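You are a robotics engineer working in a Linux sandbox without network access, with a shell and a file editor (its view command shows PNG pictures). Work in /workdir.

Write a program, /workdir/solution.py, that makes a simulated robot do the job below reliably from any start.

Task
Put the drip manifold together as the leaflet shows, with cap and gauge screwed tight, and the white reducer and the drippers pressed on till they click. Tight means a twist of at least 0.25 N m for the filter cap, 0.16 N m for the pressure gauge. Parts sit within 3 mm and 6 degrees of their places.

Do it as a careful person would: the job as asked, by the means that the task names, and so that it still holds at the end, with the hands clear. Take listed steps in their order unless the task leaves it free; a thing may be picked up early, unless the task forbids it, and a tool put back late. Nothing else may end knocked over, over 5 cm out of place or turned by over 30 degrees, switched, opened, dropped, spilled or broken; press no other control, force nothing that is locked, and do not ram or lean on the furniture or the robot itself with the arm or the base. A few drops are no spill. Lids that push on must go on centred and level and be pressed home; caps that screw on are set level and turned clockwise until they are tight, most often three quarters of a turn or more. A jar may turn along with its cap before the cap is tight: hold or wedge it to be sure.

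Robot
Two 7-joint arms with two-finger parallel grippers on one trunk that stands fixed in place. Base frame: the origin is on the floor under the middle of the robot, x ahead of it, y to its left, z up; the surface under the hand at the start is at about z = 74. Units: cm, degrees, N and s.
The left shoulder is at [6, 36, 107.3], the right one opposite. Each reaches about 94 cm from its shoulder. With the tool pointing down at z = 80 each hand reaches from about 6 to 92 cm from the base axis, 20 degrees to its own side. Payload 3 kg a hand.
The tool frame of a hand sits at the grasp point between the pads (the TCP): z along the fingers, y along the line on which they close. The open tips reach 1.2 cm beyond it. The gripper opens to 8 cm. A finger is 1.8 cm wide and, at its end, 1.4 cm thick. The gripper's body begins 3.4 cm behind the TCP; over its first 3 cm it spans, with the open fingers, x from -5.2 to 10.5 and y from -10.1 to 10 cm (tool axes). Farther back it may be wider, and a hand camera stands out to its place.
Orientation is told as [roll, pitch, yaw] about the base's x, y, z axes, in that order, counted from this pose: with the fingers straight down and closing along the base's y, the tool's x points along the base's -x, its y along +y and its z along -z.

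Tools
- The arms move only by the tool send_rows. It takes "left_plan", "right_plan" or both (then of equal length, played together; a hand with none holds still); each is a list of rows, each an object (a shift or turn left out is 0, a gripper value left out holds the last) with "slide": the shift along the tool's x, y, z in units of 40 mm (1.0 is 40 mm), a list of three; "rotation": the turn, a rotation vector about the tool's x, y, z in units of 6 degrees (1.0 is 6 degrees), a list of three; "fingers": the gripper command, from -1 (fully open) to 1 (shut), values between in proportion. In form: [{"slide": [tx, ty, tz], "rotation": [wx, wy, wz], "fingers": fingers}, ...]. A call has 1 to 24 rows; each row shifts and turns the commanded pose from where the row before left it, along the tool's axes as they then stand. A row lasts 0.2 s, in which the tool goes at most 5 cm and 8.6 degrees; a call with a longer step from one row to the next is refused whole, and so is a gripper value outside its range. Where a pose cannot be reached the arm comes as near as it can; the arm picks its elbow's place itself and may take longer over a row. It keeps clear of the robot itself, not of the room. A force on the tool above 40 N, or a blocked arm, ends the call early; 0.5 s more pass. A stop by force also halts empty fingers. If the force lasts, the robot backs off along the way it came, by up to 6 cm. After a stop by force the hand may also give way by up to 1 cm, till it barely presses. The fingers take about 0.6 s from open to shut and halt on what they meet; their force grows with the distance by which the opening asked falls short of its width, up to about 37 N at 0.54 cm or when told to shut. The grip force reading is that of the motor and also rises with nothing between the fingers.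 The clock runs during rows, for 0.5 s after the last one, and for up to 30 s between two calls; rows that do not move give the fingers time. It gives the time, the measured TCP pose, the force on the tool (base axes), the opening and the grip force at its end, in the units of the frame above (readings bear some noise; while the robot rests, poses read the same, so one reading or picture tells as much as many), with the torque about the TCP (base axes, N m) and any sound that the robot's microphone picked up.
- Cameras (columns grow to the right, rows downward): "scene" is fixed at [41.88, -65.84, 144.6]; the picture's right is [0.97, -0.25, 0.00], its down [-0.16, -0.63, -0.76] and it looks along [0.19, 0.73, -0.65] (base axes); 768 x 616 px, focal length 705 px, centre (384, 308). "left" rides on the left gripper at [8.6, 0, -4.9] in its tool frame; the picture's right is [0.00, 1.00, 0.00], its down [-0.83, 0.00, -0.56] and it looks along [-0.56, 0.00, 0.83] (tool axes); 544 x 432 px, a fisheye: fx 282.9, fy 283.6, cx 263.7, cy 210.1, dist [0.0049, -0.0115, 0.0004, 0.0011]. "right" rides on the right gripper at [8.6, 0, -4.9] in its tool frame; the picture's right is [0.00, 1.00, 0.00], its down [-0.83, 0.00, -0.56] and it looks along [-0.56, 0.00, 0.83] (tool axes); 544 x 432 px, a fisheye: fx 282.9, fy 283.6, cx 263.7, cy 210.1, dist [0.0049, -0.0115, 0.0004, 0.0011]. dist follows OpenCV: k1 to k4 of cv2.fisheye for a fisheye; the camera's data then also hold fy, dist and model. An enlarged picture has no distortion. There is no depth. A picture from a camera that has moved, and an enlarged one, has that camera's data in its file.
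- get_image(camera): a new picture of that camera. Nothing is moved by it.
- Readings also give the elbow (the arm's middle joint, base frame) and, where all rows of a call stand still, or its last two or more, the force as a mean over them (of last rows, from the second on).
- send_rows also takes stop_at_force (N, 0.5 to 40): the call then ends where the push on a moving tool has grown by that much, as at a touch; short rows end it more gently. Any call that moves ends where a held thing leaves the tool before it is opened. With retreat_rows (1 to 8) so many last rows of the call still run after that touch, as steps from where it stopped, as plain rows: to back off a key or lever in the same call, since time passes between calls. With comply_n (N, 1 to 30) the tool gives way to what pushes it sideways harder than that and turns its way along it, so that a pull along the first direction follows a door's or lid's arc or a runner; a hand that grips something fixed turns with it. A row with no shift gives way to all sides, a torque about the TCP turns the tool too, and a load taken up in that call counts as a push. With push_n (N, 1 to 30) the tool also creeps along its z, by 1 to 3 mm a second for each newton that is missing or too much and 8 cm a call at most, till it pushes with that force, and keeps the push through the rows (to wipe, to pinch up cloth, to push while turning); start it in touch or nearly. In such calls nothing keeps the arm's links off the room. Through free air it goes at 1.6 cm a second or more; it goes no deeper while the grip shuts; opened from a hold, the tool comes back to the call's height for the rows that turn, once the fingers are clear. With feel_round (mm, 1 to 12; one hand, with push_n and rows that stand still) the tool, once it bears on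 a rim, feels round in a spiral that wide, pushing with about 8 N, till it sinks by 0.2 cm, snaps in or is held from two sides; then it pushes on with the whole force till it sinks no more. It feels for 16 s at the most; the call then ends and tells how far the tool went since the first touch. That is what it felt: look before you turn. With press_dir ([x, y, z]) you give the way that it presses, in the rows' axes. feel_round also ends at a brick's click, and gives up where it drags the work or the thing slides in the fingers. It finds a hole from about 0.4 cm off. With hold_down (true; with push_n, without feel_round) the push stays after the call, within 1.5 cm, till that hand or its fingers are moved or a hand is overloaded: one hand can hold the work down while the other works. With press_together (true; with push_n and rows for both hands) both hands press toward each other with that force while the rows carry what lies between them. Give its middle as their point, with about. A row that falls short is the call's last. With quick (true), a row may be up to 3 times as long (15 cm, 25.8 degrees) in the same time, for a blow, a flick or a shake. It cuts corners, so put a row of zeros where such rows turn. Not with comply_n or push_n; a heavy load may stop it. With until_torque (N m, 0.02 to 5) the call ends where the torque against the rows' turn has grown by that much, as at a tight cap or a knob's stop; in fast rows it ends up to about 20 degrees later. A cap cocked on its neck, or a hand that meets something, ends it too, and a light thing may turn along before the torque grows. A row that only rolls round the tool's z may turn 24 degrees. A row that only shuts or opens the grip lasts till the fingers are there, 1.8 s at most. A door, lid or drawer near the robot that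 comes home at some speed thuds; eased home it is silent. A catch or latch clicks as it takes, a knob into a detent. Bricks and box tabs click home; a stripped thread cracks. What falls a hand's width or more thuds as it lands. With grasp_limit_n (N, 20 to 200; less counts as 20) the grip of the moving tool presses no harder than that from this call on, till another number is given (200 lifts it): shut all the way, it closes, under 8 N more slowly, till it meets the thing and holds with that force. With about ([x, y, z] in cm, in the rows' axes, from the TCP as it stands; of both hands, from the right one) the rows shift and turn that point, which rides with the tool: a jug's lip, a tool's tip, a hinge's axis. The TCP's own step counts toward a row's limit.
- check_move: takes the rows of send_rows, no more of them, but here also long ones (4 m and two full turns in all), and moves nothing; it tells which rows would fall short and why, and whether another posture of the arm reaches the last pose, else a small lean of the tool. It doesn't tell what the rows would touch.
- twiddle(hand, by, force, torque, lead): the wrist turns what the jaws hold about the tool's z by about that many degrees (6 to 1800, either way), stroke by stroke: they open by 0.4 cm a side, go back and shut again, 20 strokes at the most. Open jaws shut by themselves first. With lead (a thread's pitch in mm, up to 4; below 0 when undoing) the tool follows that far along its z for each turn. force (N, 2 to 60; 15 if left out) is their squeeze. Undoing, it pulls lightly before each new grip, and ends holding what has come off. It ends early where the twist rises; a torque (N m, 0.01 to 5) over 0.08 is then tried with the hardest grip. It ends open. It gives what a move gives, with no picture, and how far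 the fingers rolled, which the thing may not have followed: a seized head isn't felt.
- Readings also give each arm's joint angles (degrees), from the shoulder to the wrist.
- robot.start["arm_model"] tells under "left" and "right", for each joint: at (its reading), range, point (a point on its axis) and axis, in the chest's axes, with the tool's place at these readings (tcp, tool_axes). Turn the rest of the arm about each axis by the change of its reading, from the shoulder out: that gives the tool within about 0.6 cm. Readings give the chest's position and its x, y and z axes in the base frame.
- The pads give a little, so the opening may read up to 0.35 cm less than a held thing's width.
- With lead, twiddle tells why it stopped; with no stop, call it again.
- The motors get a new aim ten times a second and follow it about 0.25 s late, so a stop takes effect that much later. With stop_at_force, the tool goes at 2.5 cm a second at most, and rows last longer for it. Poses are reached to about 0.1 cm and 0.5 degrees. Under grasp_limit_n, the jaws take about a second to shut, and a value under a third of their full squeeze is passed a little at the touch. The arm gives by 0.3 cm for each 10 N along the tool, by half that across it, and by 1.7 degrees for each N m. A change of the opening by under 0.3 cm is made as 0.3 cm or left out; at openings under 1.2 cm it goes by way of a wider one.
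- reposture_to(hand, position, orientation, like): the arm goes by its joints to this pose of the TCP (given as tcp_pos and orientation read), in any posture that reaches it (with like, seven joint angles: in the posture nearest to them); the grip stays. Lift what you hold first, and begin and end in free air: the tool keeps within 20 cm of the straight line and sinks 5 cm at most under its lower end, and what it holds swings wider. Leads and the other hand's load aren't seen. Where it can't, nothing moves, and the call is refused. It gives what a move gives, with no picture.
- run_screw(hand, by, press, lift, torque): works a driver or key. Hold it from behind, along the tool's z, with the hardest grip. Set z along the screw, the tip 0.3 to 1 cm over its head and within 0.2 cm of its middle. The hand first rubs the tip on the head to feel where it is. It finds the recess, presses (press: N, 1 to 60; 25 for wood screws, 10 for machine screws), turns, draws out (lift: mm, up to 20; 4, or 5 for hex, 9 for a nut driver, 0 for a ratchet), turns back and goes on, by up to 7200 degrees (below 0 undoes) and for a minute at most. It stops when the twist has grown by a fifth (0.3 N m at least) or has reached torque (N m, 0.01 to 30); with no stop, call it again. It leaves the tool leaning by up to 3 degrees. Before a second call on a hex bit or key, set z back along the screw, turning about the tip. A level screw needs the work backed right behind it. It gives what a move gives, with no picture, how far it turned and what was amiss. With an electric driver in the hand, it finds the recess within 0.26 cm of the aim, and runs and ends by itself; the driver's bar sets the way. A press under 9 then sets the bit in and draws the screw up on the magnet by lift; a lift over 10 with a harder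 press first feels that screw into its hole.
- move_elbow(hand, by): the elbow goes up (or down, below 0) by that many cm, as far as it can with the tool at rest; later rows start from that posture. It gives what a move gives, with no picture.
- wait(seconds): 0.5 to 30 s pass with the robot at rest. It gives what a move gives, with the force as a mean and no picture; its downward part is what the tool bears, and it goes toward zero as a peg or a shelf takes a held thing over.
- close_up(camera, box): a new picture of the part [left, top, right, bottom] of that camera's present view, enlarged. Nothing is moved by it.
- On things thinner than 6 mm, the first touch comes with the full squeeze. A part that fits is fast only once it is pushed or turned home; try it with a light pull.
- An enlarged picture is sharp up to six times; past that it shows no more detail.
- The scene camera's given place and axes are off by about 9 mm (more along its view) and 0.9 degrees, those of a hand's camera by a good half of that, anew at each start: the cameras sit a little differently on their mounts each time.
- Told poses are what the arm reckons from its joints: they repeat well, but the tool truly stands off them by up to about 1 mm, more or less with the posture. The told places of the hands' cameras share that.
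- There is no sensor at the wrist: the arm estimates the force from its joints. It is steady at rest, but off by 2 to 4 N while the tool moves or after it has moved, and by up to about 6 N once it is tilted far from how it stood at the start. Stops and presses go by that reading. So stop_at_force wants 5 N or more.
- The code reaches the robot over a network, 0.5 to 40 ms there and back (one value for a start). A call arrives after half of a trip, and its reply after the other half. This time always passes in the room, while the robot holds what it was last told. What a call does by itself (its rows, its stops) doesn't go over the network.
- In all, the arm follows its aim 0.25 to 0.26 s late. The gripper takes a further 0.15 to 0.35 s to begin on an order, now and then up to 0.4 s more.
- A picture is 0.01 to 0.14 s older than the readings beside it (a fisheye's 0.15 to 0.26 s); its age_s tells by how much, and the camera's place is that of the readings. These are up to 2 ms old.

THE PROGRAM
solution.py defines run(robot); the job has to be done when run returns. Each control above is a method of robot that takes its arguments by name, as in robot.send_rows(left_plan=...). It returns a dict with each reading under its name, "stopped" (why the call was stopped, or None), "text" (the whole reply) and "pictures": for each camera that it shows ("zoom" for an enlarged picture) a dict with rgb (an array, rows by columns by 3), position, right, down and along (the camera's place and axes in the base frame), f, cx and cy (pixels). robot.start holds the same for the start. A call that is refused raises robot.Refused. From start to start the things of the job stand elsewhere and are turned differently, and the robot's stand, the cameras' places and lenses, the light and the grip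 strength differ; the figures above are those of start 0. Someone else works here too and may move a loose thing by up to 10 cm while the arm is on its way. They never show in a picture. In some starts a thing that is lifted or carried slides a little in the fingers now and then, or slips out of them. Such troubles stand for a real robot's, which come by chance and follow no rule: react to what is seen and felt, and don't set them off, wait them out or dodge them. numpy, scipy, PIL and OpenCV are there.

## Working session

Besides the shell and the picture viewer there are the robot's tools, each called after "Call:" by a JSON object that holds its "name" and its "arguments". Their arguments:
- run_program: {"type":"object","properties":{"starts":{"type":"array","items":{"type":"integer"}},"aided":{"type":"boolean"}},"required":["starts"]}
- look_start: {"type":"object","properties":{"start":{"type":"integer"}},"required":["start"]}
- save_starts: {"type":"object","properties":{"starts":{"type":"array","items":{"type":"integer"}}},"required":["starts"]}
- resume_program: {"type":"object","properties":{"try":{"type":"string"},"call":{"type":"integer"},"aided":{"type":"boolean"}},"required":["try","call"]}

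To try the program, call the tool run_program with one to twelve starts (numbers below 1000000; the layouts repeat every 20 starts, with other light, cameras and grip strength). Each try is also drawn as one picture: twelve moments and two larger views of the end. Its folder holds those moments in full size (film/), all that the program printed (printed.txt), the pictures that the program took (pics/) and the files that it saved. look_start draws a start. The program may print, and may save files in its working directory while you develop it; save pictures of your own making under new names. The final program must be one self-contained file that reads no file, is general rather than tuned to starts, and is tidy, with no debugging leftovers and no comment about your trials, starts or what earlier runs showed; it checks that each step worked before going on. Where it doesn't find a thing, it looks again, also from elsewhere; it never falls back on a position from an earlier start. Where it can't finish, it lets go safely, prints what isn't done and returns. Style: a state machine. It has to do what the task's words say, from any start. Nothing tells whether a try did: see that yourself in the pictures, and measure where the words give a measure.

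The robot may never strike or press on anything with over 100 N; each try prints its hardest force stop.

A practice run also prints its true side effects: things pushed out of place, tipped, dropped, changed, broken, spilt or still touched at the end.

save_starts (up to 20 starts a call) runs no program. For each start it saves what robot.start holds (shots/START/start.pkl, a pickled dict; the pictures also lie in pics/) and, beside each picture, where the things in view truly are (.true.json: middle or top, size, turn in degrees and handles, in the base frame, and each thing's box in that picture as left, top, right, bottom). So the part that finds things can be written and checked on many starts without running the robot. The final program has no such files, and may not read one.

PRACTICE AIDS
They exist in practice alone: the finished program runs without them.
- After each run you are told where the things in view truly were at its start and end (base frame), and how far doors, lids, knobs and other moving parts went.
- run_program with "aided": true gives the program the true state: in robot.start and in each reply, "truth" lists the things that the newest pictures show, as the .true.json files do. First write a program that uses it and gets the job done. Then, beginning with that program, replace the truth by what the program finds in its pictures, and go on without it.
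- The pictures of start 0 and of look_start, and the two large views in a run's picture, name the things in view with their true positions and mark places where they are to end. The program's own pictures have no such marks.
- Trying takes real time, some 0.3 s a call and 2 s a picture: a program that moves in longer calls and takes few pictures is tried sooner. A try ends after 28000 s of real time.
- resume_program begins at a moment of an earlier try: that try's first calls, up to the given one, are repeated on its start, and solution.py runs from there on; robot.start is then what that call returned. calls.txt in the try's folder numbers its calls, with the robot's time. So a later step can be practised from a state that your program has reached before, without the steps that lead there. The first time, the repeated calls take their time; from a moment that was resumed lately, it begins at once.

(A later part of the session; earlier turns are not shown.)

```bash
cd /workdir; cat src/40_manifold.py src/50_things.py
```

```text
# ---------------------------------------------------------------- the manifold and the cameras' mounts

SOCKET_TOP = 5.9
SOCKETS = np.array([(x, y, SOCKET_TOP) for x in (2.2, -2.2) for y in (4.2, 0.0, -4.2)])
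STUD_Y, HOUSING_Y, NIPPLE_Y = 9.6, 15.8, 21.8
SOCKET_RIM = Shape([Piece(ring_points(1.0, 0), "light")])
PADS = Shape([Piece(np.vstack([corners((-0.92, 4 * side, -0.495), (0.92, 4.875 * side, 0.865)),
                               corners((-0.585, 4 * side, -0.495), (0.585, 4.875 * side, FINGERTIP))]), "dark")
              for side in (1, -1)])


def level_grid(middle, half, pitch, z):
    xs, ys = (m + np.arange(-round(h / pitch), round(h / pitch) + 1) * pitch for m, h in zip(middle, half))
    return np.stack(np.meshgrid(xs, ys, [z], indexing="ij"), -1)[:, :, 0]


def match_sockets(view, middle, half, yaws, pitch):
    """Where the six light rings show best: (likeness, frame)."""
    grid = level_grid(middle, np.add(half, 6.5), pitch, TABLE + SOCKET_TOP)
    picture = np.clip(view.sample("light", view.project(grid)), -0.5, 3)
    picture[~view.shows(grid.reshape(-1, 3), 0).reshape(picture.shape)] = 1
    patch, best = level_grid((0, 0), (6.5, 6.5), pitch, SOCKET_TOP), (0.0, None)
    for yaw in yaws:
        gap = np.linalg.norm(patch[:, :, None] - SOCKETS @ turn(EZ, yaw).T, axis=-1).min(-1)
        inside = (abs(patch @ turn(EZ, yaw))[..., :2] < (3.5, 5.5)).all(-1)
        pattern = cv2.GaussianBlur(((gap > 0.5) & (gap < 1.0)).astype(np.float32), (0, 0), 0.15 / pitch)
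        likeness = cv2.matchTemplate(picture, pattern, cv2.TM_CCOEFF_NORMED, mask=inside.astype(np.float32))
        likeness[~(abs(likeness) < 1)] = 0
        spot = np.array(np.unravel_index(likeness.argmax(), likeness.shape)) + len(patch) // 2
        if likeness.max() > best[0]:
            best = (float(likeness.max()), flat_frame(*grid[tuple(spot)][:2], TABLE, yaw))
    return best


def yaw_of(frame):
    return heading(frame.R[:, 0])


def socket_marks(view, manifold):
    """The pixels of the sockets' middles in a close view, as (view, socket, pixel)."""
    _, frame = match_sockets(view, manifold.p[:2], (2.5, 2.5), yaw_of(manifold) + np.arange(-3, 4, 1.5), 0.07)
    marks = []
    for socket in SOCKETS if frame else ():
        found = fit(SOCKET_RIM, lambda x, v: v.camera.local(SOCKET_RIM.points * x[2] + frame(socket) + (*x[:2], 0)),
                    (0, 0, 1), (0.3, 0.3, 0.1), [view], (0.3, 0.2, 0.1, 0.06))
        if found.support > 0.75 and found.count > 20 and abs(found.x[2] - 1) < 0.09:
            marks.append((view, socket, view.project(frame(socket) + (*found.x[:2], 0))))
    return marks


def pad_marks(views, mount):
    """The pixels of the open pads' middles in wide views, as (view, place on the tool, pixel)."""
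    def seat(x):
        return mount.inverse() @ Frame(x[:3], turn(CAMERA.axis, x[3]))

    views = [view.screened([]) for view in views]
    found = fit(PADS, lambda x, v: seat(x)(PADS.points), np.zeros(4), (0.3, 0.3, 0.3, 1), views,
                (0.4, 0.3, 0.2, 0.15, 0.1, 0.06))
    if found.support < 0.6:
        return []
    return [(views[0], spot, views[0].pixels(seat(found.x)(spot))) for spot in ((0, 4.4, 0.3), (0, -4.4, 0.3))]


def solve_mount(sockets, pads, manifold):
    """The camera's true seat on the hand and the manifold's frame, with the misfit in cm."""
    views = list({id(view): view for view, _, _ in sockets}.values())
    first = np.r_[np.zeros(6), manifold.p[:2], TABLE, yaw_of(manifold), np.zeros(3 * len(views))]
    spread = np.r_[0.6, 0.6, 0.6, 0.6, 0.6, 0.6, 5, 5, 0.06, 10, np.full(3 * len(views), 0.05)]

    def misses(x):
        mount, frame = CAMERA @ Frame(x[:3], spin(x[3:6])), flat_frame(*x[6:10])
        cameras = [(view.tool @ mount).moved(shift) for view, shift in zip(views, x[10:].reshape(-1, 3))]
        gaps = [(view.pixels(cameras[views.index(view)].local(frame(spot))) - pixel) / view.f * 25
                for view, spot, pixel in sockets]
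        gaps += [(view.pixels(mount.local(spot)) - pixel) / view.f * 10 for view, spot, pixel in pads]
        return np.r_[np.ravel(gaps) / 0.01, (x - first) / spread]

    result = least_squares(misses, first)
    x = result.x
    return CAMERA @ Frame(x[:3], spin(x[3:6])), flat_frame(*x[6:10]), 0.01 * np.std(result.fun[:-len(first)])


def colour_gain(view):
    """Gains that give the table its usual colour."""
    grid = level_grid((55, view.camera.p[1]), (18, 25), 1.0, TABLE).reshape(-1, 3)
    u, v = view.project(grid[view.shows(grid)]).astype(int).T
    return np.clip(TABLE_COLOUR / np.median(view.rgb[v, u], axis=0), 0.6, 1.6)


# ---------------------------------------------------------------- the things on the table, and finding them

WORK_AREA = ((64.0, 0.0), (40.0, 64.0))
SURE = 0.67
LEDGES = (0.85, 2.0, 4.3, 5.9)
Rest = namedtuple("Rest", "height rise colour top radius off ways", defaults=[1.5, 2])
Grips = namedtuple("Grips", "hold handle waist")


class Kind:
    """A round part: its sections as (colour, profile), where it is gripped, and the ways in which it can rest.

    The grips are places on the axis: hold, to fit it; handle, to pass it on; waist, to move it while it lies.
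    A rest tells the height of the middle and how far the axis rises (degrees), and of the patch by which the
    part is spotted the colour, the height, the radius, how far off the middle it may be, and how many ways round
    it leaves open. The part may have come to one of its tumbles by a fall, or to one of its props, against an edge.
    """

    def __init__(self, name, sections, grips, rests, tumbles=(), props=(), bore=0.0):
        self.name, self.grips, self.bore = name, grips, bore
        self.rests, self.tumbles, self.props = list(rests), list(tumbles), list(props)
        pieces = [Piece(lathe(profile), colour) for colour, profile in sections]
        self.shape = Shape(pieces)
        self.shaded = Shape([Piece(points, "any" if colour in (None, "white") else colour) for points, colour in pieces])
        self.drums = [(max(r for r, _ in profile), profile[0][1], profile[-1][1]) for _, profile in sections]
        self.cores = {}
        for (colour, _), (radius, low, high) in zip(sections, self.drums):
            for z in (0.8 * low + 0.2 * high, 0.2 * low + 0.8 * high):
                self.cores.setdefault(colour, []).extend(ring_points(0.55 * radius + 0.45 * bore, z, count=6))
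        self.skin = np.vstack([ring_points(radius, z, count=24) for radius, low, high in self.drums
                               for z in np.linspace(low, high, math.ceil((high - low) / 0.45) + 1)])
        self.ends = self.drums[0][1], self.drums[-1][2]

    def shape_at(self, frame):
        return self.shape

    def solids(self, frame):
        return [Cylinder(frame, *drum) for drum in self.drums]

    def box(self, frame, margin):
        return frame(corners(self.skin.min(0) - margin, self.skin.max(0) + margin))


class Gauge(Kind):
    """Its chrome body mirrors the table: it is told by its dial while it stands, else by its stub and by any edge."""

    def shape_at(self, frame):
        return Shape(self.shape.pieces[-1:]) if frame.axis[2] > 0.9 else self.shaded


def dripper_kind(colour):
    profiles = [[(0.31, -1.93), (0.39, -1.78), (0.39, -0.65)], [(1.0, -0.65), (1.0, 0.66), (0.87, 0.78)],
                [(0.25, 0.78), (0.25, 1.44)], [(0.33, 1.44), (0.215, 1.95)]]
    return Kind(colour + " dripper", [(colour, profile) for profile in profiles], Grips(0.68, -1.72, 0.05),
                [Rest(1.0, 0, colour, 1.1, 0.9)], props=[Rest(1.1, rise, colour, 1.2, 0.9) for rise in (22, -22)])


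RED, GREEN, YELLOW = map(dripper_kind, ("red", "green", "yellow"))
FILTER = Kind("filter", [("blue", [(1.29, -3.0), (1.35, -2.94), (1.35, -2.28)]), (None, [(1.28, -2.28), (1.28, 2.25)]),
                         ("blue", [(1.35, 2.25), (1.35, 2.85), (1.2, 3.0)])], Grips(2.7, -1.0, 0.0),
              [Rest(3.01, 90, "blue", 5.8, 1.1)], [Rest(1.35, 0, "blue", 1.7, 0.6, 3.0)],
              [Rest(1.9, 13, "blue", 2.0, 0.6, 3.0)])
SEAL = Kind("seal", [("red", [(2.475, -0.22), (2.475, 0.22)])], Grips(0.8, None, None),
            [Rest(2.22, 90, "red", 2.3, 2.45), Rest(0.22, 90, "red", 0.3, 2.45)],
            props=[Rest(0.75, 76, "red", 0.8, 2.4), Rest(1.3, 63, "red", 1.3, 2.3)], bore=1.92)
CAP = Kind("cap", [("blue", [(2.5, -1.94), (2.5, 1.44), (2.12, 1.94)])], Grips(0.7, -1.75, 0.0),
           [Rest(1.94, 90, "blue", 3.0, 2.0)], [Rest(1.94, -90, "blue", 3.0, 2.0), Rest(2.5, 0, "blue", 3.0, 1.7)])
GAUGE = Gauge("gauge", [("yellow", [(0.95, -1.6), (1.0, -1.55), (1.0, -0.04)]),
                        (None, [(2.05, -0.04), (2.1, 0.01), (2.1, 1.4), (2.02, 1.58)]),
                        ("white", [(2.0, 1.46), (1.92, 1.56)])], Grips(1.0, -1.35, 0.7),
              [Rest(1.6, 90, "white", 3.15, 1.6)],
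              [Rest(1.56, -90, "yellow", 2.9, 0.8), Rest(2.1, 0, "yellow", 2.6, 0.7, 1.5, 9),
               Rest(1.69, 36, "yellow", 1.0, 0.5, 2.1, 9)])
REDUCER = Kind("reducer", [("white", [(1.6, -3.5), (1.6, -1.15)]), ("white", [(1.4, -1.15), (1.4, 1.11), (1.0, 1.51)]),
                           ("yellow", [(0.76, 1.51), (0.76, 3.54)])], Grips(0.6, -2.4, -0.1),
               [Rest(1.45, -2.5, "white", 1.7, 1.3)], [Rest(3.5, 90, "white", 3.0, 1.2)],
               [Rest(1.8, rise, "white", 2.0, 1.3) for rise in (12, -15)])


def manifold_solids(frame):
    drums = [(x, y, 1.0, SOCKET_TOP) for x, y, _ in SOCKETS]
    drums += [(0, STUD_Y, 1.2, 5.4), (0, STUD_Y, 0.5, 6.3), (0, HOUSING_Y, 2.45, 6.45), (0, HOUSING_Y, 1.8, 8.1),
              (0, NIPPLE_Y, 1.6, 5.0), (0, NIPPLE_Y, 0.75, 6.9)]
    return [Box(frame, (-5, -7.2, 0), (5, 24.8, 1.0)), Box(frame, (-3.8, -6.1, 0), (3.8, 6.1, 4.3)),
            Box(frame, (-1.4, 6, 0), (1.4, NIPPLE_Y, 4.0)),
            *(Cylinder(frame.slid((x, y, 0)), radius, 0, top) for x, y, radius, top in drums)]


class Slab:
    """A box of one colour that stands on the table, told by the face that shows: rack, stand or leaflet."""

    def __init__(self, name, colour, face, half, depth, area):
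        self.name, self.colour, self.face, self.area = name, colour, face, area
        self.low, self.high = (-half[0], -half[1], -depth), (*half, 0)
        self.shape = Shape([Piece(face(corners(self.low, self.high)), colour)])
        self.inner, self.outer = (face(self.border(np.add(half, grow))) for grow in (-1.0, 1.2))

    @staticmethod
    def border(half):
        along = np.linspace(-0.85, 0.85, 6)
        return np.array([spot for t in along for side in (1, -1) for spot in ((t, side, 0), (side, t, 0))]) * (*half, 0)

    def solid(self, frame):
        return Box(frame @ self.face, self.low, self.high)

    def find(self, views, manifold):
        """Its frame, looked for in its area round the manifold, or None."""
        places = manifold(level_grid(*self.area, 1.0, 0).reshape(-1, 3))
        best, guess = 0.1, None
        for yaw in yaw_of(manifold) + np.arange(-16, 17, 4):
            points = places[:, None] + np.vstack([self.inner, self.outer]) @ turn(EZ, yaw).T
            total, weight = 0, 1e-3
            for view in views:
                uv = view.project(points)
                seen = ((uv > 0) & (uv < view.size)).all(-1)
                total, weight = total + seen * np.clip(view.sample(self.colour, uv) - 0.4, 0, 1), weight + seen
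            inner, outer = np.split(total / weight, 2, axis=1)
            score = (inner - outer).mean(1)
            if score.max() > best:
                best, guess = score.max(), flat_frame(*places[score.argmax()], yaw)
        return guess and self.refit(guess, views, (2.0, 1.4, 1.0, 0.6, 0.4, 0.3))

    def refit(self, guess, views, reaches):
        def frame(x):
            return guess @ flat_frame(x[0], x[1], 0, x[2])

        return frame(fit(self.shape, lambda x, view: view.camera.local(frame(x)(self.shape.points)), np.zeros(3),
                         np.array([1, 1, 3]) * reaches[0], views, reaches).x)


RACK = Slab("rack", "warm", Frame((0, 0, 2.0)), (4.5, 7.8), 2.0, ((-4, -24), (12, 12)))
STAND = Slab("seal's stand", "warm", Frame((0, 0, 0.7)), (3.0, 6.2), 0.7, ((-12, 32), (12, 14)))
LEAFLET = Slab("leaflet", "white", Frame((7.5, 0, 13.2), turn(EY, -60)), (15.0, 21.0), 0.3, ((16, 8), (11, 22)))


def layer(views, grid, colour):
    """What most views show of a colour on a level grid: from -1 to 1, and -1 where none sees."""
    stack = []
    for view in views:
        coarse = grid[2::4, 2::4]
        seen = view.shows(coarse.reshape(-1, 3)).reshape(coarse.shape[:2]).astype(np.uint8)
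        if seen.any():
            values = np.clip(2 * view.sample(colour, view.project(grid)) - 1.8, -1, 1)
            stack.append(np.where(cv2.resize(seen, grid.shape[1::-1], interpolation=cv2.INTER_NEAREST), values, 9))
    stack = np.sort(stack + [np.full(grid.shape[:2], 9.0)], axis=0)
    count = (stack < 9).sum(0)[None]
    middle = sum(np.take_along_axis(stack, k, 0)[0] for k in (np.maximum(count - 1, 0) // 2, count // 2)) / 2
    return np.where(count[0] > 0, middle, -1).astype(np.float32)


def spots_of(kind, rest, views, area):
    """Places where a patch of the part's colour shows at the height of this rest, the clearest first."""
    pitch = 0.3
    grid = level_grid(*area, pitch, TABLE + rest.top)
    radii = np.linalg.norm(level_grid((0, 0), (rest.radius + 2.4,) * 2, pitch, 0), axis=-1)
    colour = layer(views, grid, rest.colour)
    inside, around = (cv2.filter2D(colour, -1, (mask / mask.sum()).astype(np.float32), borderType=cv2.BORDER_REPLICATE)
                      for mask in ((radii <= rest.radius) & (radii >= kind.bore), radii > rest.radius + 1.8))
    score = cv2.GaussianBlur(inside - np.maximum(around + 0.5, 0), (0, 0), 0.6)
    peaks = (score >= cv2.dilate(score, np.ones((9, 9)))) & (score > -0.3)
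    spots = []
    for spot in grid[peaks][np.argsort(-score[peaks])][:300]:
        if all(np.linalg.norm(spot - other) > 1.2 for other in spots):
            spots.append(spot)
    return spots


def nearest_views(views, point, count):
    showing = [view for view in views if view.shows(point + corners((-1, -1, 0), (1, 1, 1))).sum() >= 3]
    return sorted(showing, key=lambda view: np.linalg.norm(view.camera.p - point) / view.f[0])[:count]


def locate(shape, guess, views, shifts, turns, reaches):
    """Fit a shape, beginning at a guessed frame: (support, frame).

    shifts (three vectors) and turns (two, in degrees) tell which ways and how far the guess may be off.
    """
    def frame(x):
        return Frame(guess.p + x[:3] @ shifts, spin(x[3:] @ turns) @ guess.R)

    found = fit(shape, lambda x, view: view.camera.local(frame(x)(shape.points)), np.zeros(5), np.ones(5),
                views, reaches)
    return found.support, frame(found.x)


def locate_resting(kind, guess, views, slip, reaches, give=1.0):
    """Fit a part that rests on something; give scales how far its height and its rise may change."""
    level = unit(np.cross(EZ, guess.axis) + 1e-6 * EX)
    sideways, rising, height = (25 * slip, 4 * give, 0.12 * give) if abs(guess.axis[2]) < 0.99 else (0.1, 0.1, 0.03)
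    turns = np.array([sideways * np.cross(guess.axis, level), rising * level])
    return locate(kind.shape_at(guess), guess, views, np.diag([slip, slip, height]), turns, reaches)


def colour_met(kind, frames, views, paint):
    """For each frame, given as places and axes: how well the views show the part's colour there."""
    places, axes = frames
    points = np.stack([places[:, None] + np.array(kind.cores[paint]) @ R.T for R in axes])
    points = points.reshape(-1, len(kind.cores[paint]), 3)
    score = sum(np.clip(view.sample(paint, view.project(points)), 0, 1.3).mean(1) for view in views)
    return score.reshape(len(axes), len(places)) / len(views)


def resting_guesses(kind, rest, spot, views):
    """The frames near a spot in which the part's colour is best met, in each of the ways round that it leaves open."""
    places = level_grid(spot[:2], (rest.off,) * 2, 0.3, TABLE + rest.height).reshape(-1, 3)
    axes = [turn(EZ, yaw) @ turn(EY, 90 - rest.rise) for yaw in (range(0, 360, 10) if abs(rest.rise) < 90 else [0])]
    score = colour_met(kind, (places, axes), views, rest.colour)
    first = score.max(1).argmax()
    return [Frame(places[score[i] >= score[i].max() - 0.02].mean(0), axes[i])
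            for i in {(first + way * len(axes) // rest.ways) % len(axes) for way in range(rest.ways)}]


def find_parts(kind, fallen, views, fixed, area):
    """What looks like a part of this kind, resting in the area; a fallen one may rest anyhow, and on anything."""
    rests = [(0.0, rest) for rest in kind.rests]
    if fallen:
        rests += [(0.0, rest) for rest in kind.tumbles + kind.props]
        rests += itertools.product(LEDGES, kind.rests[-1:] + kind.tumbles)
    parts = []
    for ledge, rest in rests:
        rest = rest._replace(height=rest.height + ledge, top=rest.top + ledge)
        spots = [spot for spot in spots_of(kind, rest, views, area) if room(spot, fixed) > 0.25
                 and (not ledge or room((*spot[:2], TABLE + ledge), fixed) < 0.1 + kind.bore)]
        for spot in spots[:4 if ledge else 10]:
            near = nearest_views(views, spot, 4)
            for guess in resting_guesses(kind, rest, spot, near) if near else ():
                support, frame = locate_resting(kind, guess, near, 0.6, (0.6, 0.4, 0.3, 0.2, 0.15))
                if support > SURE and room(frame(kind.skin), fixed) > -0.5:
                    parts.append(Part(kind, frame, support - 0.04 * (rest not in kind.rests)))
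    return parts


def find_in_hand(kind, held, view):
    """Where a held part is, in the tool's frame: it may have slid along the pads and turned between them."""
    tool, expected = view.tool, view.tool @ held
    guesses = [expected]
    paint = "yellow" if kind is REDUCER else kind.rests[0].colour
    if paint != "white":
        places = expected.p + level_grid((0, 0), (1.2, 1.2), 0.15, 0).reshape(-1, 3) @ tool.R.T[[0, 2, 1]]
        axes = [turn(tool.R[:, 1], degrees) @ expected.R for degrees in range(-30, 31, 6)]
        score = colour_met(kind, (places, axes), [view], paint)
        for i in {2, 5, 8, score.max(1).argmax()}:
            guesses.append(Frame(places[score[i] >= score[i].max() - 0.02].mean(0), axes[i]))
    else:
        guesses += [expected.moved(tool.R @ (x, 0, z)) for x in (-0.5, 0, 0.5) for z in (-0.5, 0, 0.5) if x or z]
    shifts = tool.R.T * np.array([[0.4], [0.04], [0.4]])
    turns = np.array([8 * tool.R[:, 1], unit(np.cross(tool.R[:, 1], expected.axis) + 1e-6 * EX)])
    fits = [locate(kind.shaded, guess, [view], shifts, turns, (0.4, 0.3, 0.2, 0.1, 0.06, 0.04)) for guess in guesses]
    log('  in hand fits', [round(s, 2) for s, f in fits])  #DEV
    support, frame = max([(fits[0][0] + 0.03, fits[0][1])] + fits[1:], key=lambda f: f[0])
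    return support, tool.inverse() @ frame


def find_on_seat(kind, home, views):
    """Where a part is that should be at home, and may have stuck on the way down: (support, frame)."""
    guesses = [home, home.moved(0.6 * EZ)]
    if kind is SEAL:
        guesses += [home.moved(rise * EZ) for rise in (1.7, 3.6)]
        for yaw, (rise, tilt, shift) in itertools.product(range(0, 360, 45), ((0.9, 22, 0.3), (2.5, 35, 0.4))):
            high = turn(EZ, yaw) @ EX
            guesses.append(Frame(home.p + rise * EZ - shift * high, turn(np.cross(high, EZ), tilt)))
    slip, lean = (0.15, 6) if kind is SEAL else (0.05, 2)
    fits = [locate(kind.shaded, guess, views, np.diag([slip, slip, 0.3]), lean * np.array([EX, EY]),
                   (0.4, 0.3, 0.2, 0.1, 0.06, 0.04)) for guess in guesses]
    return max([(fits[0][0] + 0.03, fits[0][1])] + fits[1:], key=lambda found: found[0])


class Part:
    """A part at a frame; support tells how well the last pictures bore it out, and is 0 if they didn't show it."""

    def __init__(self, kind, frame, support=0.0):
        self.kind, self.frame, self.support = kind, frame, support

    def solids(self):
        return self.kind.solids(self.frame)

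    def overlaps(self, other):
        gap = np.linalg.norm(self.frame.p - other.frame.p)
        return gap < 1.8 or gap < 5 and min(room(self.frame.p, other.solids()), room(other.frame.p, self.solids())) < 0.5


class Bench:
    """What is known to be on the table."""

    def __init__(self, needed):
        self.needed = Counter(needed)
        self.manifold, self.slabs = None, {}
        self.loose, self.fitted = [], []
        self.fallen, self.astray = set(), False

    def fixed(self):
        solids = manifold_solids(self.manifold) + [slab.solid(frame) for slab, frame in self.slabs.items()]
        if LEAFLET in self.slabs:
            solids.append(Box(self.slabs[LEAFLET] @ LEAFLET.face, (-15, -21, -18), (15, 21, 0)))
        return solids + [solid for part in self.fitted for solid in part.solids()]

    def solids(self, but=None):
        solids = self.fixed() + [solid for part in self.loose if part is not but for solid in part.solids()]
        if STAND in self.slabs:
            post, peg = (self.slabs[STAND].slid((0, y, 0)) for y in (3.2, -4.4))
            solids += [Cylinder(post, 2.2, 0, 2.0), Cylinder(post, 1.85, 0, 2.38), Cylinder(peg, 0.4, 0, 1.7)]
        return solids

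    def of_kind(self, kind):
        return [part for part in self.loose if part.kind is kind]

    def find_slabs(self, views):
        views = [view.screened(view.screens + manifold_solids(self.manifold)) for view in views]
        found = {slab: slab.find(views, self.manifold) for slab in (RACK, STAND, LEAFLET)}
        self.slabs.update({slab: frame for slab, frame in found.items() if frame})

    def refit_rack(self, view):
        if RACK in self.slabs and np.linalg.norm(self.slabs[RACK].p - view.camera.p) < 35:
            view = view.screened(view.screens + manifold_solids(self.manifold))
            self.slabs[RACK] = RACK.refit(self.slabs[RACK], [view], (0.3, 0.25, 0.2, 0.15))

    def find_loose(self, views, area=WORK_AREA):
        """Take the parts that the views show in the area; others stay where they were, unless found elsewhere."""
        fixed = self.fixed()
        views = [view.screened(view.screens + fixed) for view in views]
        missing = self.needed - Counter(part.kind for part in self.fitted)
        claims = [(part.support, part) for kind in missing
                  for part in find_parts(kind, kind in self.fallen, views, fixed, area)]
        for part in self.loose:
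            missed = (abs(part.frame.p[:2] - area[0]) < area[1]).all() and nearest_views(views, part.frame.p, 1)
            claims.append((0.0 if missed else 0.8, Part(part.kind, part.frame)))
        self.loose = []
        for _, part in sorted(claims, key=lambda claim: -claim[0]):
            if len(self.of_kind(part.kind)) < missing[part.kind] and not any(map(part.overlaps, self.loose)):
                self.loose.append(part)
                if part.support: log('  found', part.kind.name, '%.2f' % part.support, part.frame.p, part.frame.axis)  #DEV
```

```bash
cd /workdir; cat src/60_plan.py
```

```text
# ---------------------------------------------------------------- the leaflet's steps, and planning

State = enum.Enum("State", "SURVEY CALIBRATE MAP SEARCH CHOOSE LOOK PICK SET_DOWN HAND_OVER BRING "
                           "LET_GO LAY TAMP SCREW UNSCREW PRESS CHECK REGRIP RECOVER FINISH DONE")

# place: of the fitted part's middle, in the manifold's frame; entry and touch: the heights above it at which
# the part is still free and at which it first bears; then: the state that fastens it; torque: what is tight.
Step = namedtuple("Step", "kind place entry touch then torque", defaults=[0.0])
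STEPS = [Step(FILTER, (0, HOUSING_Y, 7.0), 4.6, 0.0, State.LET_GO),
         Step(SEAL, (0, HOUSING_Y, 6.65), 4.6, 3.7, State.LAY),
         Step(CAP, (0, HOUSING_Y, 8.8), 3.6, 0.6, State.SCREW, 0.25),
         Step(GAUGE, (0, STUD_Y, 7.0), 1.6, 0.6, State.SCREW, 0.16),
         Step(REDUCER, (0, NIPPLE_Y, 8.5), 2.5, 0.17, State.PRESS),
         *(Step(kind, SOCKETS[socket] + 0.65 * EZ, 1.9, 0.2, State.PRESS) for kind, socket in
           ((RED, 0), (RED, 4), (GREEN, 2), (GREEN, 3), (YELLOW, 1), (YELLOW, 5)))]

HOVER = 3.5
HOLD_TILTS = (0, -8, -16, -24, 8, 16, 24)
MEETING = (48.0, 0.0)
SEAL_WALL = 2.15
GOOD_GRASP, IMPOSSIBLE = 5.0, 60.0
DICE = np.random.default_rng(0)
Seat = namedtuple("Seat", "cost hand tilt yaws")
Grasp = namedtuple("Grasp", "cost hand part pose width span then seat x", defaults=[None, None])


def cheapest(options, judge):
    """The best of (cost, ...) options; judge gives one with its full cost, which is no lower, or None."""
    best = None
    for option in sorted(options, key=lambda option: option[0]):
        if best and option[0] >= best[0]:
            break
        judged = judge(option)
        if judged and (not best or judged[0] < best[0]):
            best = judged
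    return best


def crowding(gap):
    """A cost for having little room."""
    return 1 / min(gap, 0.8) - 1 / 0.8


def usual_hold(kind, tilt):
    """The part's frame in the tool's, when it is held for fitting."""
    if kind is SEAL:
        return Frame((0, SEAL_WALL, kind.grips.hold), aim(0, tilt)).inverse()
    return Frame((0, 0, kind.grips.hold), aim(0, tilt)).inverse()


def tilt_of(held):
    """0 for a part that is held from its outlet end, -90 crosswise, -180 from its inlet end."""
    return (math.degrees(math.atan2(held.axis[0], -held.axis[2])) + 270) % 360 - 270


def seat_pose(hand, step, held, yaw, height):
    """The tool pose that holds the part upright, this high above its place."""
    axes = swing(aim(yaw) @ held.axis, EZ) @ aim(yaw)
    return Frame(hand.manifold(step.place) + height * EZ - axes @ held.p, axes)


def open_width(kind):
    """An opening that frees a fitted part."""
    return 1.6 if kind is SEAL else 2 * max(r for r, low, high in kind.drums if high > kind.grips.hold - 1.2) + 0.8


def holds_for_fitting(hand, kind):
    return -0.45 < hand.width - (open_width(kind) - 0.8) < 0.3


def plan_seat(hand, step, held, solids):
    """The yaw at which the hand can fit the part; for screwing, the longest clockwise run of yaws."""
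    middle = hand.bearing(hand.manifold(step.place)) - 45 * hand.side
    lowest = step.entry if step.then is State.LAY else 0.0
    costs = {}
    for yaw in middle + np.arange(140, -141, -10):
        low, high = (seat_pose(hand, step, held, yaw, height) for height in (lowest, step.entry + 1))
        if hand.reaches(low) and hand.reaches(high):
            gap = hand_room(low, open_width(step.kind), solids, ample=0.8)
            if gap > 0.1:
                costs[yaw] = hand.strain(low) + crowding(gap) + abs(yaw - middle - 30 * hand.side) / 150
    tilt = tilt_of(held)
    if step.then is State.SCREW:
        good = [yaw for yaw in costs if costs[yaw] < 5]
        runs = [[yaw for _, yaw in run] for _, run in
                itertools.groupby(enumerate(good), lambda item: round(item[1] - middle + 10 * item[0]))]
        seats = [Seat(abs(tilt) / 4 + np.mean([costs[yaw] for yaw in run]) + 30 / len(run), hand, tilt, run)
                 for run in runs if len(run) > 4]
    else:
        seats = [Seat(abs(tilt) / 4 + cost, hand, tilt, [yaw]) for yaw, cost in costs.items()]
    return min(seats, key=lambda seat: seat.cost, default=None)


def plan_seats(hands, step, solids):
    seats = [plan_seat(hand, step, usual_hold(step.kind, tilt), solids) for hand in hands for tilt in HOLD_TILTS]
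    return [seat for seat in seats if seat]


def plan_tamping(hand, step, yaw, solids):
    """A pose of the hand on the seated seal, the fingers closing as nearly as can be along this yaw, or None."""
    options = []
    for tilt, flip, swerve in itertools.product(HOLD_TILTS, (90, -90), (0, 15, -15, 30, -30, 50, -50, 75, -75)):
        pose = Frame(hand.manifold(step.place), aim(yaw + flip + swerve, tilt)).slid((0, 0, -FINGERTIP))
        if hand.reaches(pose) and hand.reaches(pose.moved(HOVER * EZ)) and hand_room(pose, 6.6, solids) > 0.2:
            options.append((abs(tilt) / 4 + abs(swerve) / 10 + hand.strain(pose), pose))
    return min(options, key=lambda option: option[0], default=(0, None))[1]


def on_post(part):
    return part.kind is SEAL and part.frame.p[2] > TABLE + 1.9 and abs(part.frame.axis[2]) > 0.97


def fitting_grasps(part, seat):
    """For a part that stands: the hand that fits it takes it as it will hold it there."""
    if part.frame.axis[2] > 0.97 and not on_post(part):
        hold = usual_hold(part.kind, seat.tilt).inverse()
        for yaw in range(0, 360, 15):
            pose = Frame(part.frame.p, swing(EZ, part.frame.axis) @ turn(EZ, yaw)) @ hold
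            yield Grasp(seat.cost, seat.hand, part, pose, 0, 0, State.BRING, seat)


def passing_grasps(part, seat):
    """For a part that lies or stands on its head: the other hand takes it by its inlet end."""
    axis = part.frame.axis
    if part.kind is SEAL or axis[2] > 0.4:
        return
    yaws = range(0, 360, 15) if axis[2] < -0.97 else [heading(axis)]
    for yaw, tilt in itertools.product(yaws, (0, 15, 30, 42) if axis[2] < -0.4 else (0, -12, 12)):
        pose = Frame(part.frame((0, 0, part.kind.grips.handle)), aim(yaw, tilt))
        opening = -seat.tilt - tilt_of(pose.inverse() @ part.frame)
        if opening > 83:
            cost = seat.cost + abs(tilt) / (15 if axis[2] < -0.4 else 5) + abs(opening - 90) / 20
            yield Grasp(cost, seat.hand.other, part, pose, 0, 0, State.HAND_OVER, seat)


def seal_grasps(part, hand):
    """To move the seal: across it while it is on its post, else by its wall."""
    up = swing(EZ, part.frame.axis * np.sign(part.frame.axis[2]))
    for yaw in range(0, 360, 15):
        out = up @ turn(EZ, yaw) @ EY
        ways = [(0, (0, 0, SEAL.grips.hold), aim(yaw))] if on_post(part) else [
            (abs(tilt) / 8 + 8 * max(0, -out[2]), SEAL_WALL * out + SEAL.grips.hold * EZ, aim(yaw + flip, tilt))
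            for flip in (0, 180) for tilt in (0, -15, 15, -28)]
        for cost, offset, axes in ways:
            yield Grasp(cost, hand, part, Frame(part.frame.p + offset, axes), 0, 0, State.SET_DOWN)


def straddle(part, pose):
    """The pose shifted so that the part is midway between the fingers, and the part's width there."""
    q = pose.local(part.frame(part.kind.skin))
    between = q[(abs(q[:, 0]) < 0.95) & (q[:, 2] < 2.5), 1]
    if not len(between):
        return pose, 0.0
    return pose.slid((0, (between.max() + between.min()) / 2, 0)), np.ptp(between)


def off_ground(part, pose, width, clear):
    """The pose drawn back till the fingertips clear what the part rests on."""
    ground = part.frame(part.kind.skin)[:, 2].min()
    ground = ground if ground > TABLE + 0.6 and not on_post(part) else TABLE
    back = max(0, ground + clear - pose(finger_skin(round(width, 1)))[:, 2].min()) / -pose.axis[2]
    return pose.slid((0, 0, -back))


def judge_grasp(grasp, solids):
    """The grasp with its opening and its full cost; None if it can't be made."""
    hand, part, pose = grasp.hand, grasp.part, grasp.pose
    if hand.overreach(pose) or hand.overreach(pose.moved(HOVER * EZ)):
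        return None
    if part.kind is SEAL and not on_post(part):
        span, widths, clear = 0.6, (1.6, 1.25), 0.05
    else:
        (pose, span), clear, solids = straddle(part, pose), 0.14, solids + part.solids()
        widths = [width for width in span + np.array([2.0, 1.3, 0.85, 0.6]) if 1.2 < width < 8]
    judged = []
    for width in widths:
        raised = off_ground(part, pose, width, clear)
        gap = hand_room(raised, width, solids, ample=0.8)
        if gap > 0.1:
            cost = grasp.cost + crowding(gap) + hand.strain(raised) - 0.05 * (width - widths[0])
            judged.append(grasp._replace(cost=cost, pose=raised, width=width, span=span))
    return min(judged, key=lambda grasp: grasp.cost, default=None)


def free_grasp(hand, part, solids, x):
    """Any hold that serves to move the part; its cost is over IMPOSSIBLE if it can't be made.

    x holds the tool's yaw, tilt and lean, its shifts along its x, y and z, and the opening to spare.
    """
    yaw, tilt, lean, along, aside, back, spare = x
    kind, standing = part.kind, abs(part.frame.axis[2]) > 0.97
    ends = part.frame(np.outer(kind.ends, EZ))
    spot = ends[ends[:, 2].argmax()] - 0.8 * EZ if standing else part.frame((0, 0, kind.grips.waist))
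    pose, span = straddle(part, Frame(spot + turn(EZ, yaw) @ (along, 0, 0), aim(yaw, tilt, lean)))
    width = float(np.clip(span + spare + 2 * abs(aside), 1.25, 8))
    pose = off_ground(part, pose.slid((0, aside, -back)), width, 0.14)
    axis = pose.local(np.linspace(*ends, 30))
    edge = abs(axis[:, 0]).min()
    depth = axis[abs(axis[:, 0]) < edge + 0.4, 2].min() + 0.6 * standing
    skew = math.degrees(math.asin(min(1, abs(part.frame.axis @ pose.R[:, 1]))))
    gap = hand_room(pose, width, solids + part.solids(), ample=0.8)
    for closing in (span, (span + width) / 2):
        gap = room(pose(finger_skin(round(closing, 1))), solids, gap)
    cost = (np.interp(skew, (0, 25, 45, 65, 90), (0, 2.5, 5, 5, 2)) + abs(tilt) / 10 + abs(lean) / 4 + abs(along)
            + 1.5 * abs(aside) + 6 * edge + 6 * max(0, depth - 0.5) + crowding(max(gap, 0.1)) + hand.strain(pose))
    excess = np.maximum(0, [4 * (0.1 - gap), 4 * (edge - 0.45), 4 * (depth - 1.15), 0.3 - span,
                            span + 2 * abs(aside) + 0.3 - width, hand.overreach(pose, 0.6)]).sum()
    cost = IMPOSSIBLE + 100 * excess + cost / 10 if excess else cost
    return Grasp(cost, hand, part, pose, width, span, State.SET_DOWN, x=x)


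def plan_move(hands, part, solids, former=None):
    """The best grasp by which to move the part, or None: a plain one or the former one, else one searched for."""
    if part.kind is SEAL:
        return cheapest([grasp for hand in hands for grasp in seal_grasps(part, hand)],
                        lambda grasp: judge_grasp(grasp, solids))
    solids = [solid for solid in solids if solid.distance(part.frame.p) < 20]
    slacks = {hand: hand.slack(Frame(part.frame.p, aim())) for hand in hands}
    hands = [hand for hand in hands if slacks[hand] > min(2, max(slacks.values()) - 3)]
    tried = [free_grasp(hand, part, solids, (yaw, 0, 0, 0, 0, 0, spare)) for hand in hands
             for yaw in heading(part.frame.axis) + np.arange(0, 360, 15) for spare in (1.4, 0.7)]
    enough = GOOD_GRASP
    if former and former.x is not None:
        tried.append(free_grasp(former.hand, part, solids, former.x))
        enough = max(enough, former.cost + 2)
    best = min(tried, key=lambda grasp: grasp.cost)
    for sector, fair in ((120, 13), (30, 21), (20, IMPOSSIBLE)):
        for hand, twist in itertools.product(hands, range(-195, 165, sector)):
            if best.cost < enough:
                return best
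            yaw = hand.bearing(part.frame.p) - 45 * hand.side + twist
            bounds = [(yaw, yaw + sector), (-30, 55), (-22, 22), (-2.3, 2.3), (-3, 3), (0, 1), (0.5, 2)]
            x = differential_evolution(lambda x: free_grasp(hand, part, solids, x).cost, bounds, popsize=7,
                                       maxiter=36, seed=DICE, polish=False, tol=0, recombination=0.9).x
            best = min(best, free_grasp(hand, part, solids, x), key=lambda grasp: grasp.cost)
        enough = max(enough, fair)
    return best if best.cost < IMPOSSIBLE else None


def plan_grasp(hands, parts, seats, bench, detour, former=None):
    """The best way to take one of the parts toward a seat: straight, passed on, or, at a cost, moved first."""
    solids = {part: bench.solids(part) for part in parts}
    options = [grasp for part in parts for seat in seats
               for grasp in (*fitting_grasps(part, seat), *passing_grasps(part, seat)) if grasp.hand in hands]
    direct = cheapest(options, lambda grasp: judge_grasp(grasp, solids[grasp.part]))
    detour += min((seat.cost for seat in seats), default=0)
    if direct and direct.cost < detour:
        return direct
    moved = min(filter(None, (plan_move(hands, part, solids[part], former) for part in parts)),
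                key=lambda grasp: grasp.cost, default=None)
    return direct if not moved or direct and direct.cost < moved.cost + detour else moved


def plan_set_down(hand, axes, width, solids, picker):
    """A pose that sets the load down in the open, turned so that the picker, and best both hands, can take it."""
    kind, held = hand.load.kind, hand.held
    axis = axes @ held.axis
    rise = math.degrees(math.asin(np.clip(axis[2], -1, 1)))
    rises = [rest.rise for rest in kind.rests + kind.tumbles] + [-90] * (kind in (SEAL, FILTER))
    rise = min(rises, key=lambda other: abs(other - rise))
    rested = Frame(R=swing(axis, turn(EZ, heading(axis)) @ turn(EY, -rise) @ EX) @ axes)
    lying = abs(rise) < 80

    def judge(option):
        cost, spot, share, yaw = option
        level = turn(EZ, yaw - heading(axis)) @ blend(Frame(R=axes), rested, share).R
        depth = min((hand.load_skin() @ level.T)[:, 2].min(), (finger_skin(round(width, 1)) @ level.T)[:, 2].min() - 0.08)
        pose = Frame((*(spot - level @ held.p)[:2], TABLE - depth), level)
        if hand.reaches(pose, 3) and hand_room(pose, width, solids) > 0.5:
            for taker in (hand, hand.other):
                taken = Frame(spot, aim(yaw if lying else taker.bearing(spot)))
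                cost += (20 if taker is picker else 2) * (taker.strain(taken) > 1 or not taker.reaches(taken))
            return cost + hand.strain(pose) + gap_between(Frame(R=level), Frame(R=hand.pose.R))[1] / 200, pose

    spots = level_grid((53, 0), (9, 30), 3.0, TABLE + 1).reshape(-1, 3)
    gaps = np.min([solid.distance(spots) for solid in solids], axis=0)
    costs = 2 * np.maximum(0, 10 - gaps) + np.linalg.norm(spots - hand.pose.p, axis=1) / 12
    costs += np.maximum(0, abs(spots[:, 1] - (10 * picker.side if picker else 0)) - 16) / 3
    options = [(costs[i] + 20 * (1 - share) + lying * abs(yaw) / 60, spots[i], share, yaw)
               for i in np.argsort(costs)[:10] if gaps[i] > 4.5
               for share in (1, 0.75, 0.5, 0.25, 0) for yaw in range(-180, 180, 15)]
    best = cheapest(options, judge)


def plan_meeting(giver, tilt, solids):
    """The giver's pose and the taker's axes for passing the load on, the two hands in a V."""
    kind = giver.load.kind
    half = -(tilt + tilt_of(giver.held)) / 2
    axes = aim(90 * giver.side, -half)
    for z in np.arange(TABLE + 7, TABLE + 30):
        pose = Frame((*MEETING, z), aim(-90 * giver.side, -half))
        taking = Frame((pose @ giver.held)((0, 0, kind.grips.hold)), axes)
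        if min(hand_room(pose, 6.0, solids, giver.load_skin()), hand_room(taking, 6.0, solids)) > 1.5:
            break
    return pose, axes


def plan_route(hand, goal, width, solids):
    """Poses that lead clear of the solids to the goal, no higher than need be; None if there is no way."""
    start, load = hand.order, hand.load_skin()
    need = min(1.2, min(hand_room(pose, width, solids, load) for pose in (start, goal)) - 0.1)

    def lifted(pose, z, back):
        via = Frame((*pose.p[:2], max(z, pose.p[2])), pose.R)
        inward = unit((hand.shoulder - pose.p) * (1, 1, 0))
        via = via.moved(back * inward)
        return via.moved(inward * np.clip(min(2.0, hand.slack(pose)) - hand.slack(via), 0, 10) * 1.1)

    low = min(start.p[2], goal.p[2])
    ways = [(rise + 1.5 * back + 3 * early, rise, back, early) for rise in (0, 2, 4, 6, 9, 12, 16, 22, 28)
            for back in (0, 6, 14) for early in range(3 if back else 1)]
    for _, rise, back, early in sorted(ways):
        z = low + rise
        vias = [lifted(start, z, 0), lifted(start, z, back), lifted(goal, z, back), lifted(goal, z, 0), goal]
        vias = vias[:3] + vias[4:] if early == 1 else vias[1:] if early == 2 else vias
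        goals = []
        for via in vias:
            if max(gap_between(via, goals[-1] if goals else start)) > 0.3 or via is goal:
                goals.append(via)
        poses = hand.through(goals, 1.5, 7.5)
        if all(hand.reaches(pose, 0.3) or max(gap_between(pose, start)) < 8 for pose in poses[::2]):
            if all(hand_room(pose, width, solids, load, 1.3) > need for pose in poses):
                return goals
    return None


def plan_viewpoints(hand, target, points, solids, yaw=None):
    """Poses from which the hand's camera sees the points best, from different sides."""
    bearing, scored = hand.bearing(target), []
    for swerve, tilt, distance in itertools.product(range(-120, 121, 30), (15, 32, 0, -15), (20, 25, 31)):
        pose = facing(target, bearing + swerve, tilt, distance)
        if hand.reaches(pose, 2) and pose.p[2] > TABLE + 9:
            hidden = 1 - in_sight(pose(hand.mount.p), points, solids).mean()
            turning = abs(wrap(bearing + swerve - (bearing if yaw is None else yaw)))
            scored.append((12 * hidden + abs(tilt - 15) / 20 + distance / 8 + turning / 120 + hand.strain(pose), pose))
    chosen = []
    for _, pose in sorted(scored, key=lambda item: item[0]):
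        eye = pose(CAMERA.p)
        if all(np.linalg.norm(eye - other(CAMERA.p)) > 9 for other in chosen) and hand_room(pose, 8.0, solids) > 2:
            chosen.append(pose)
            yield pose
```

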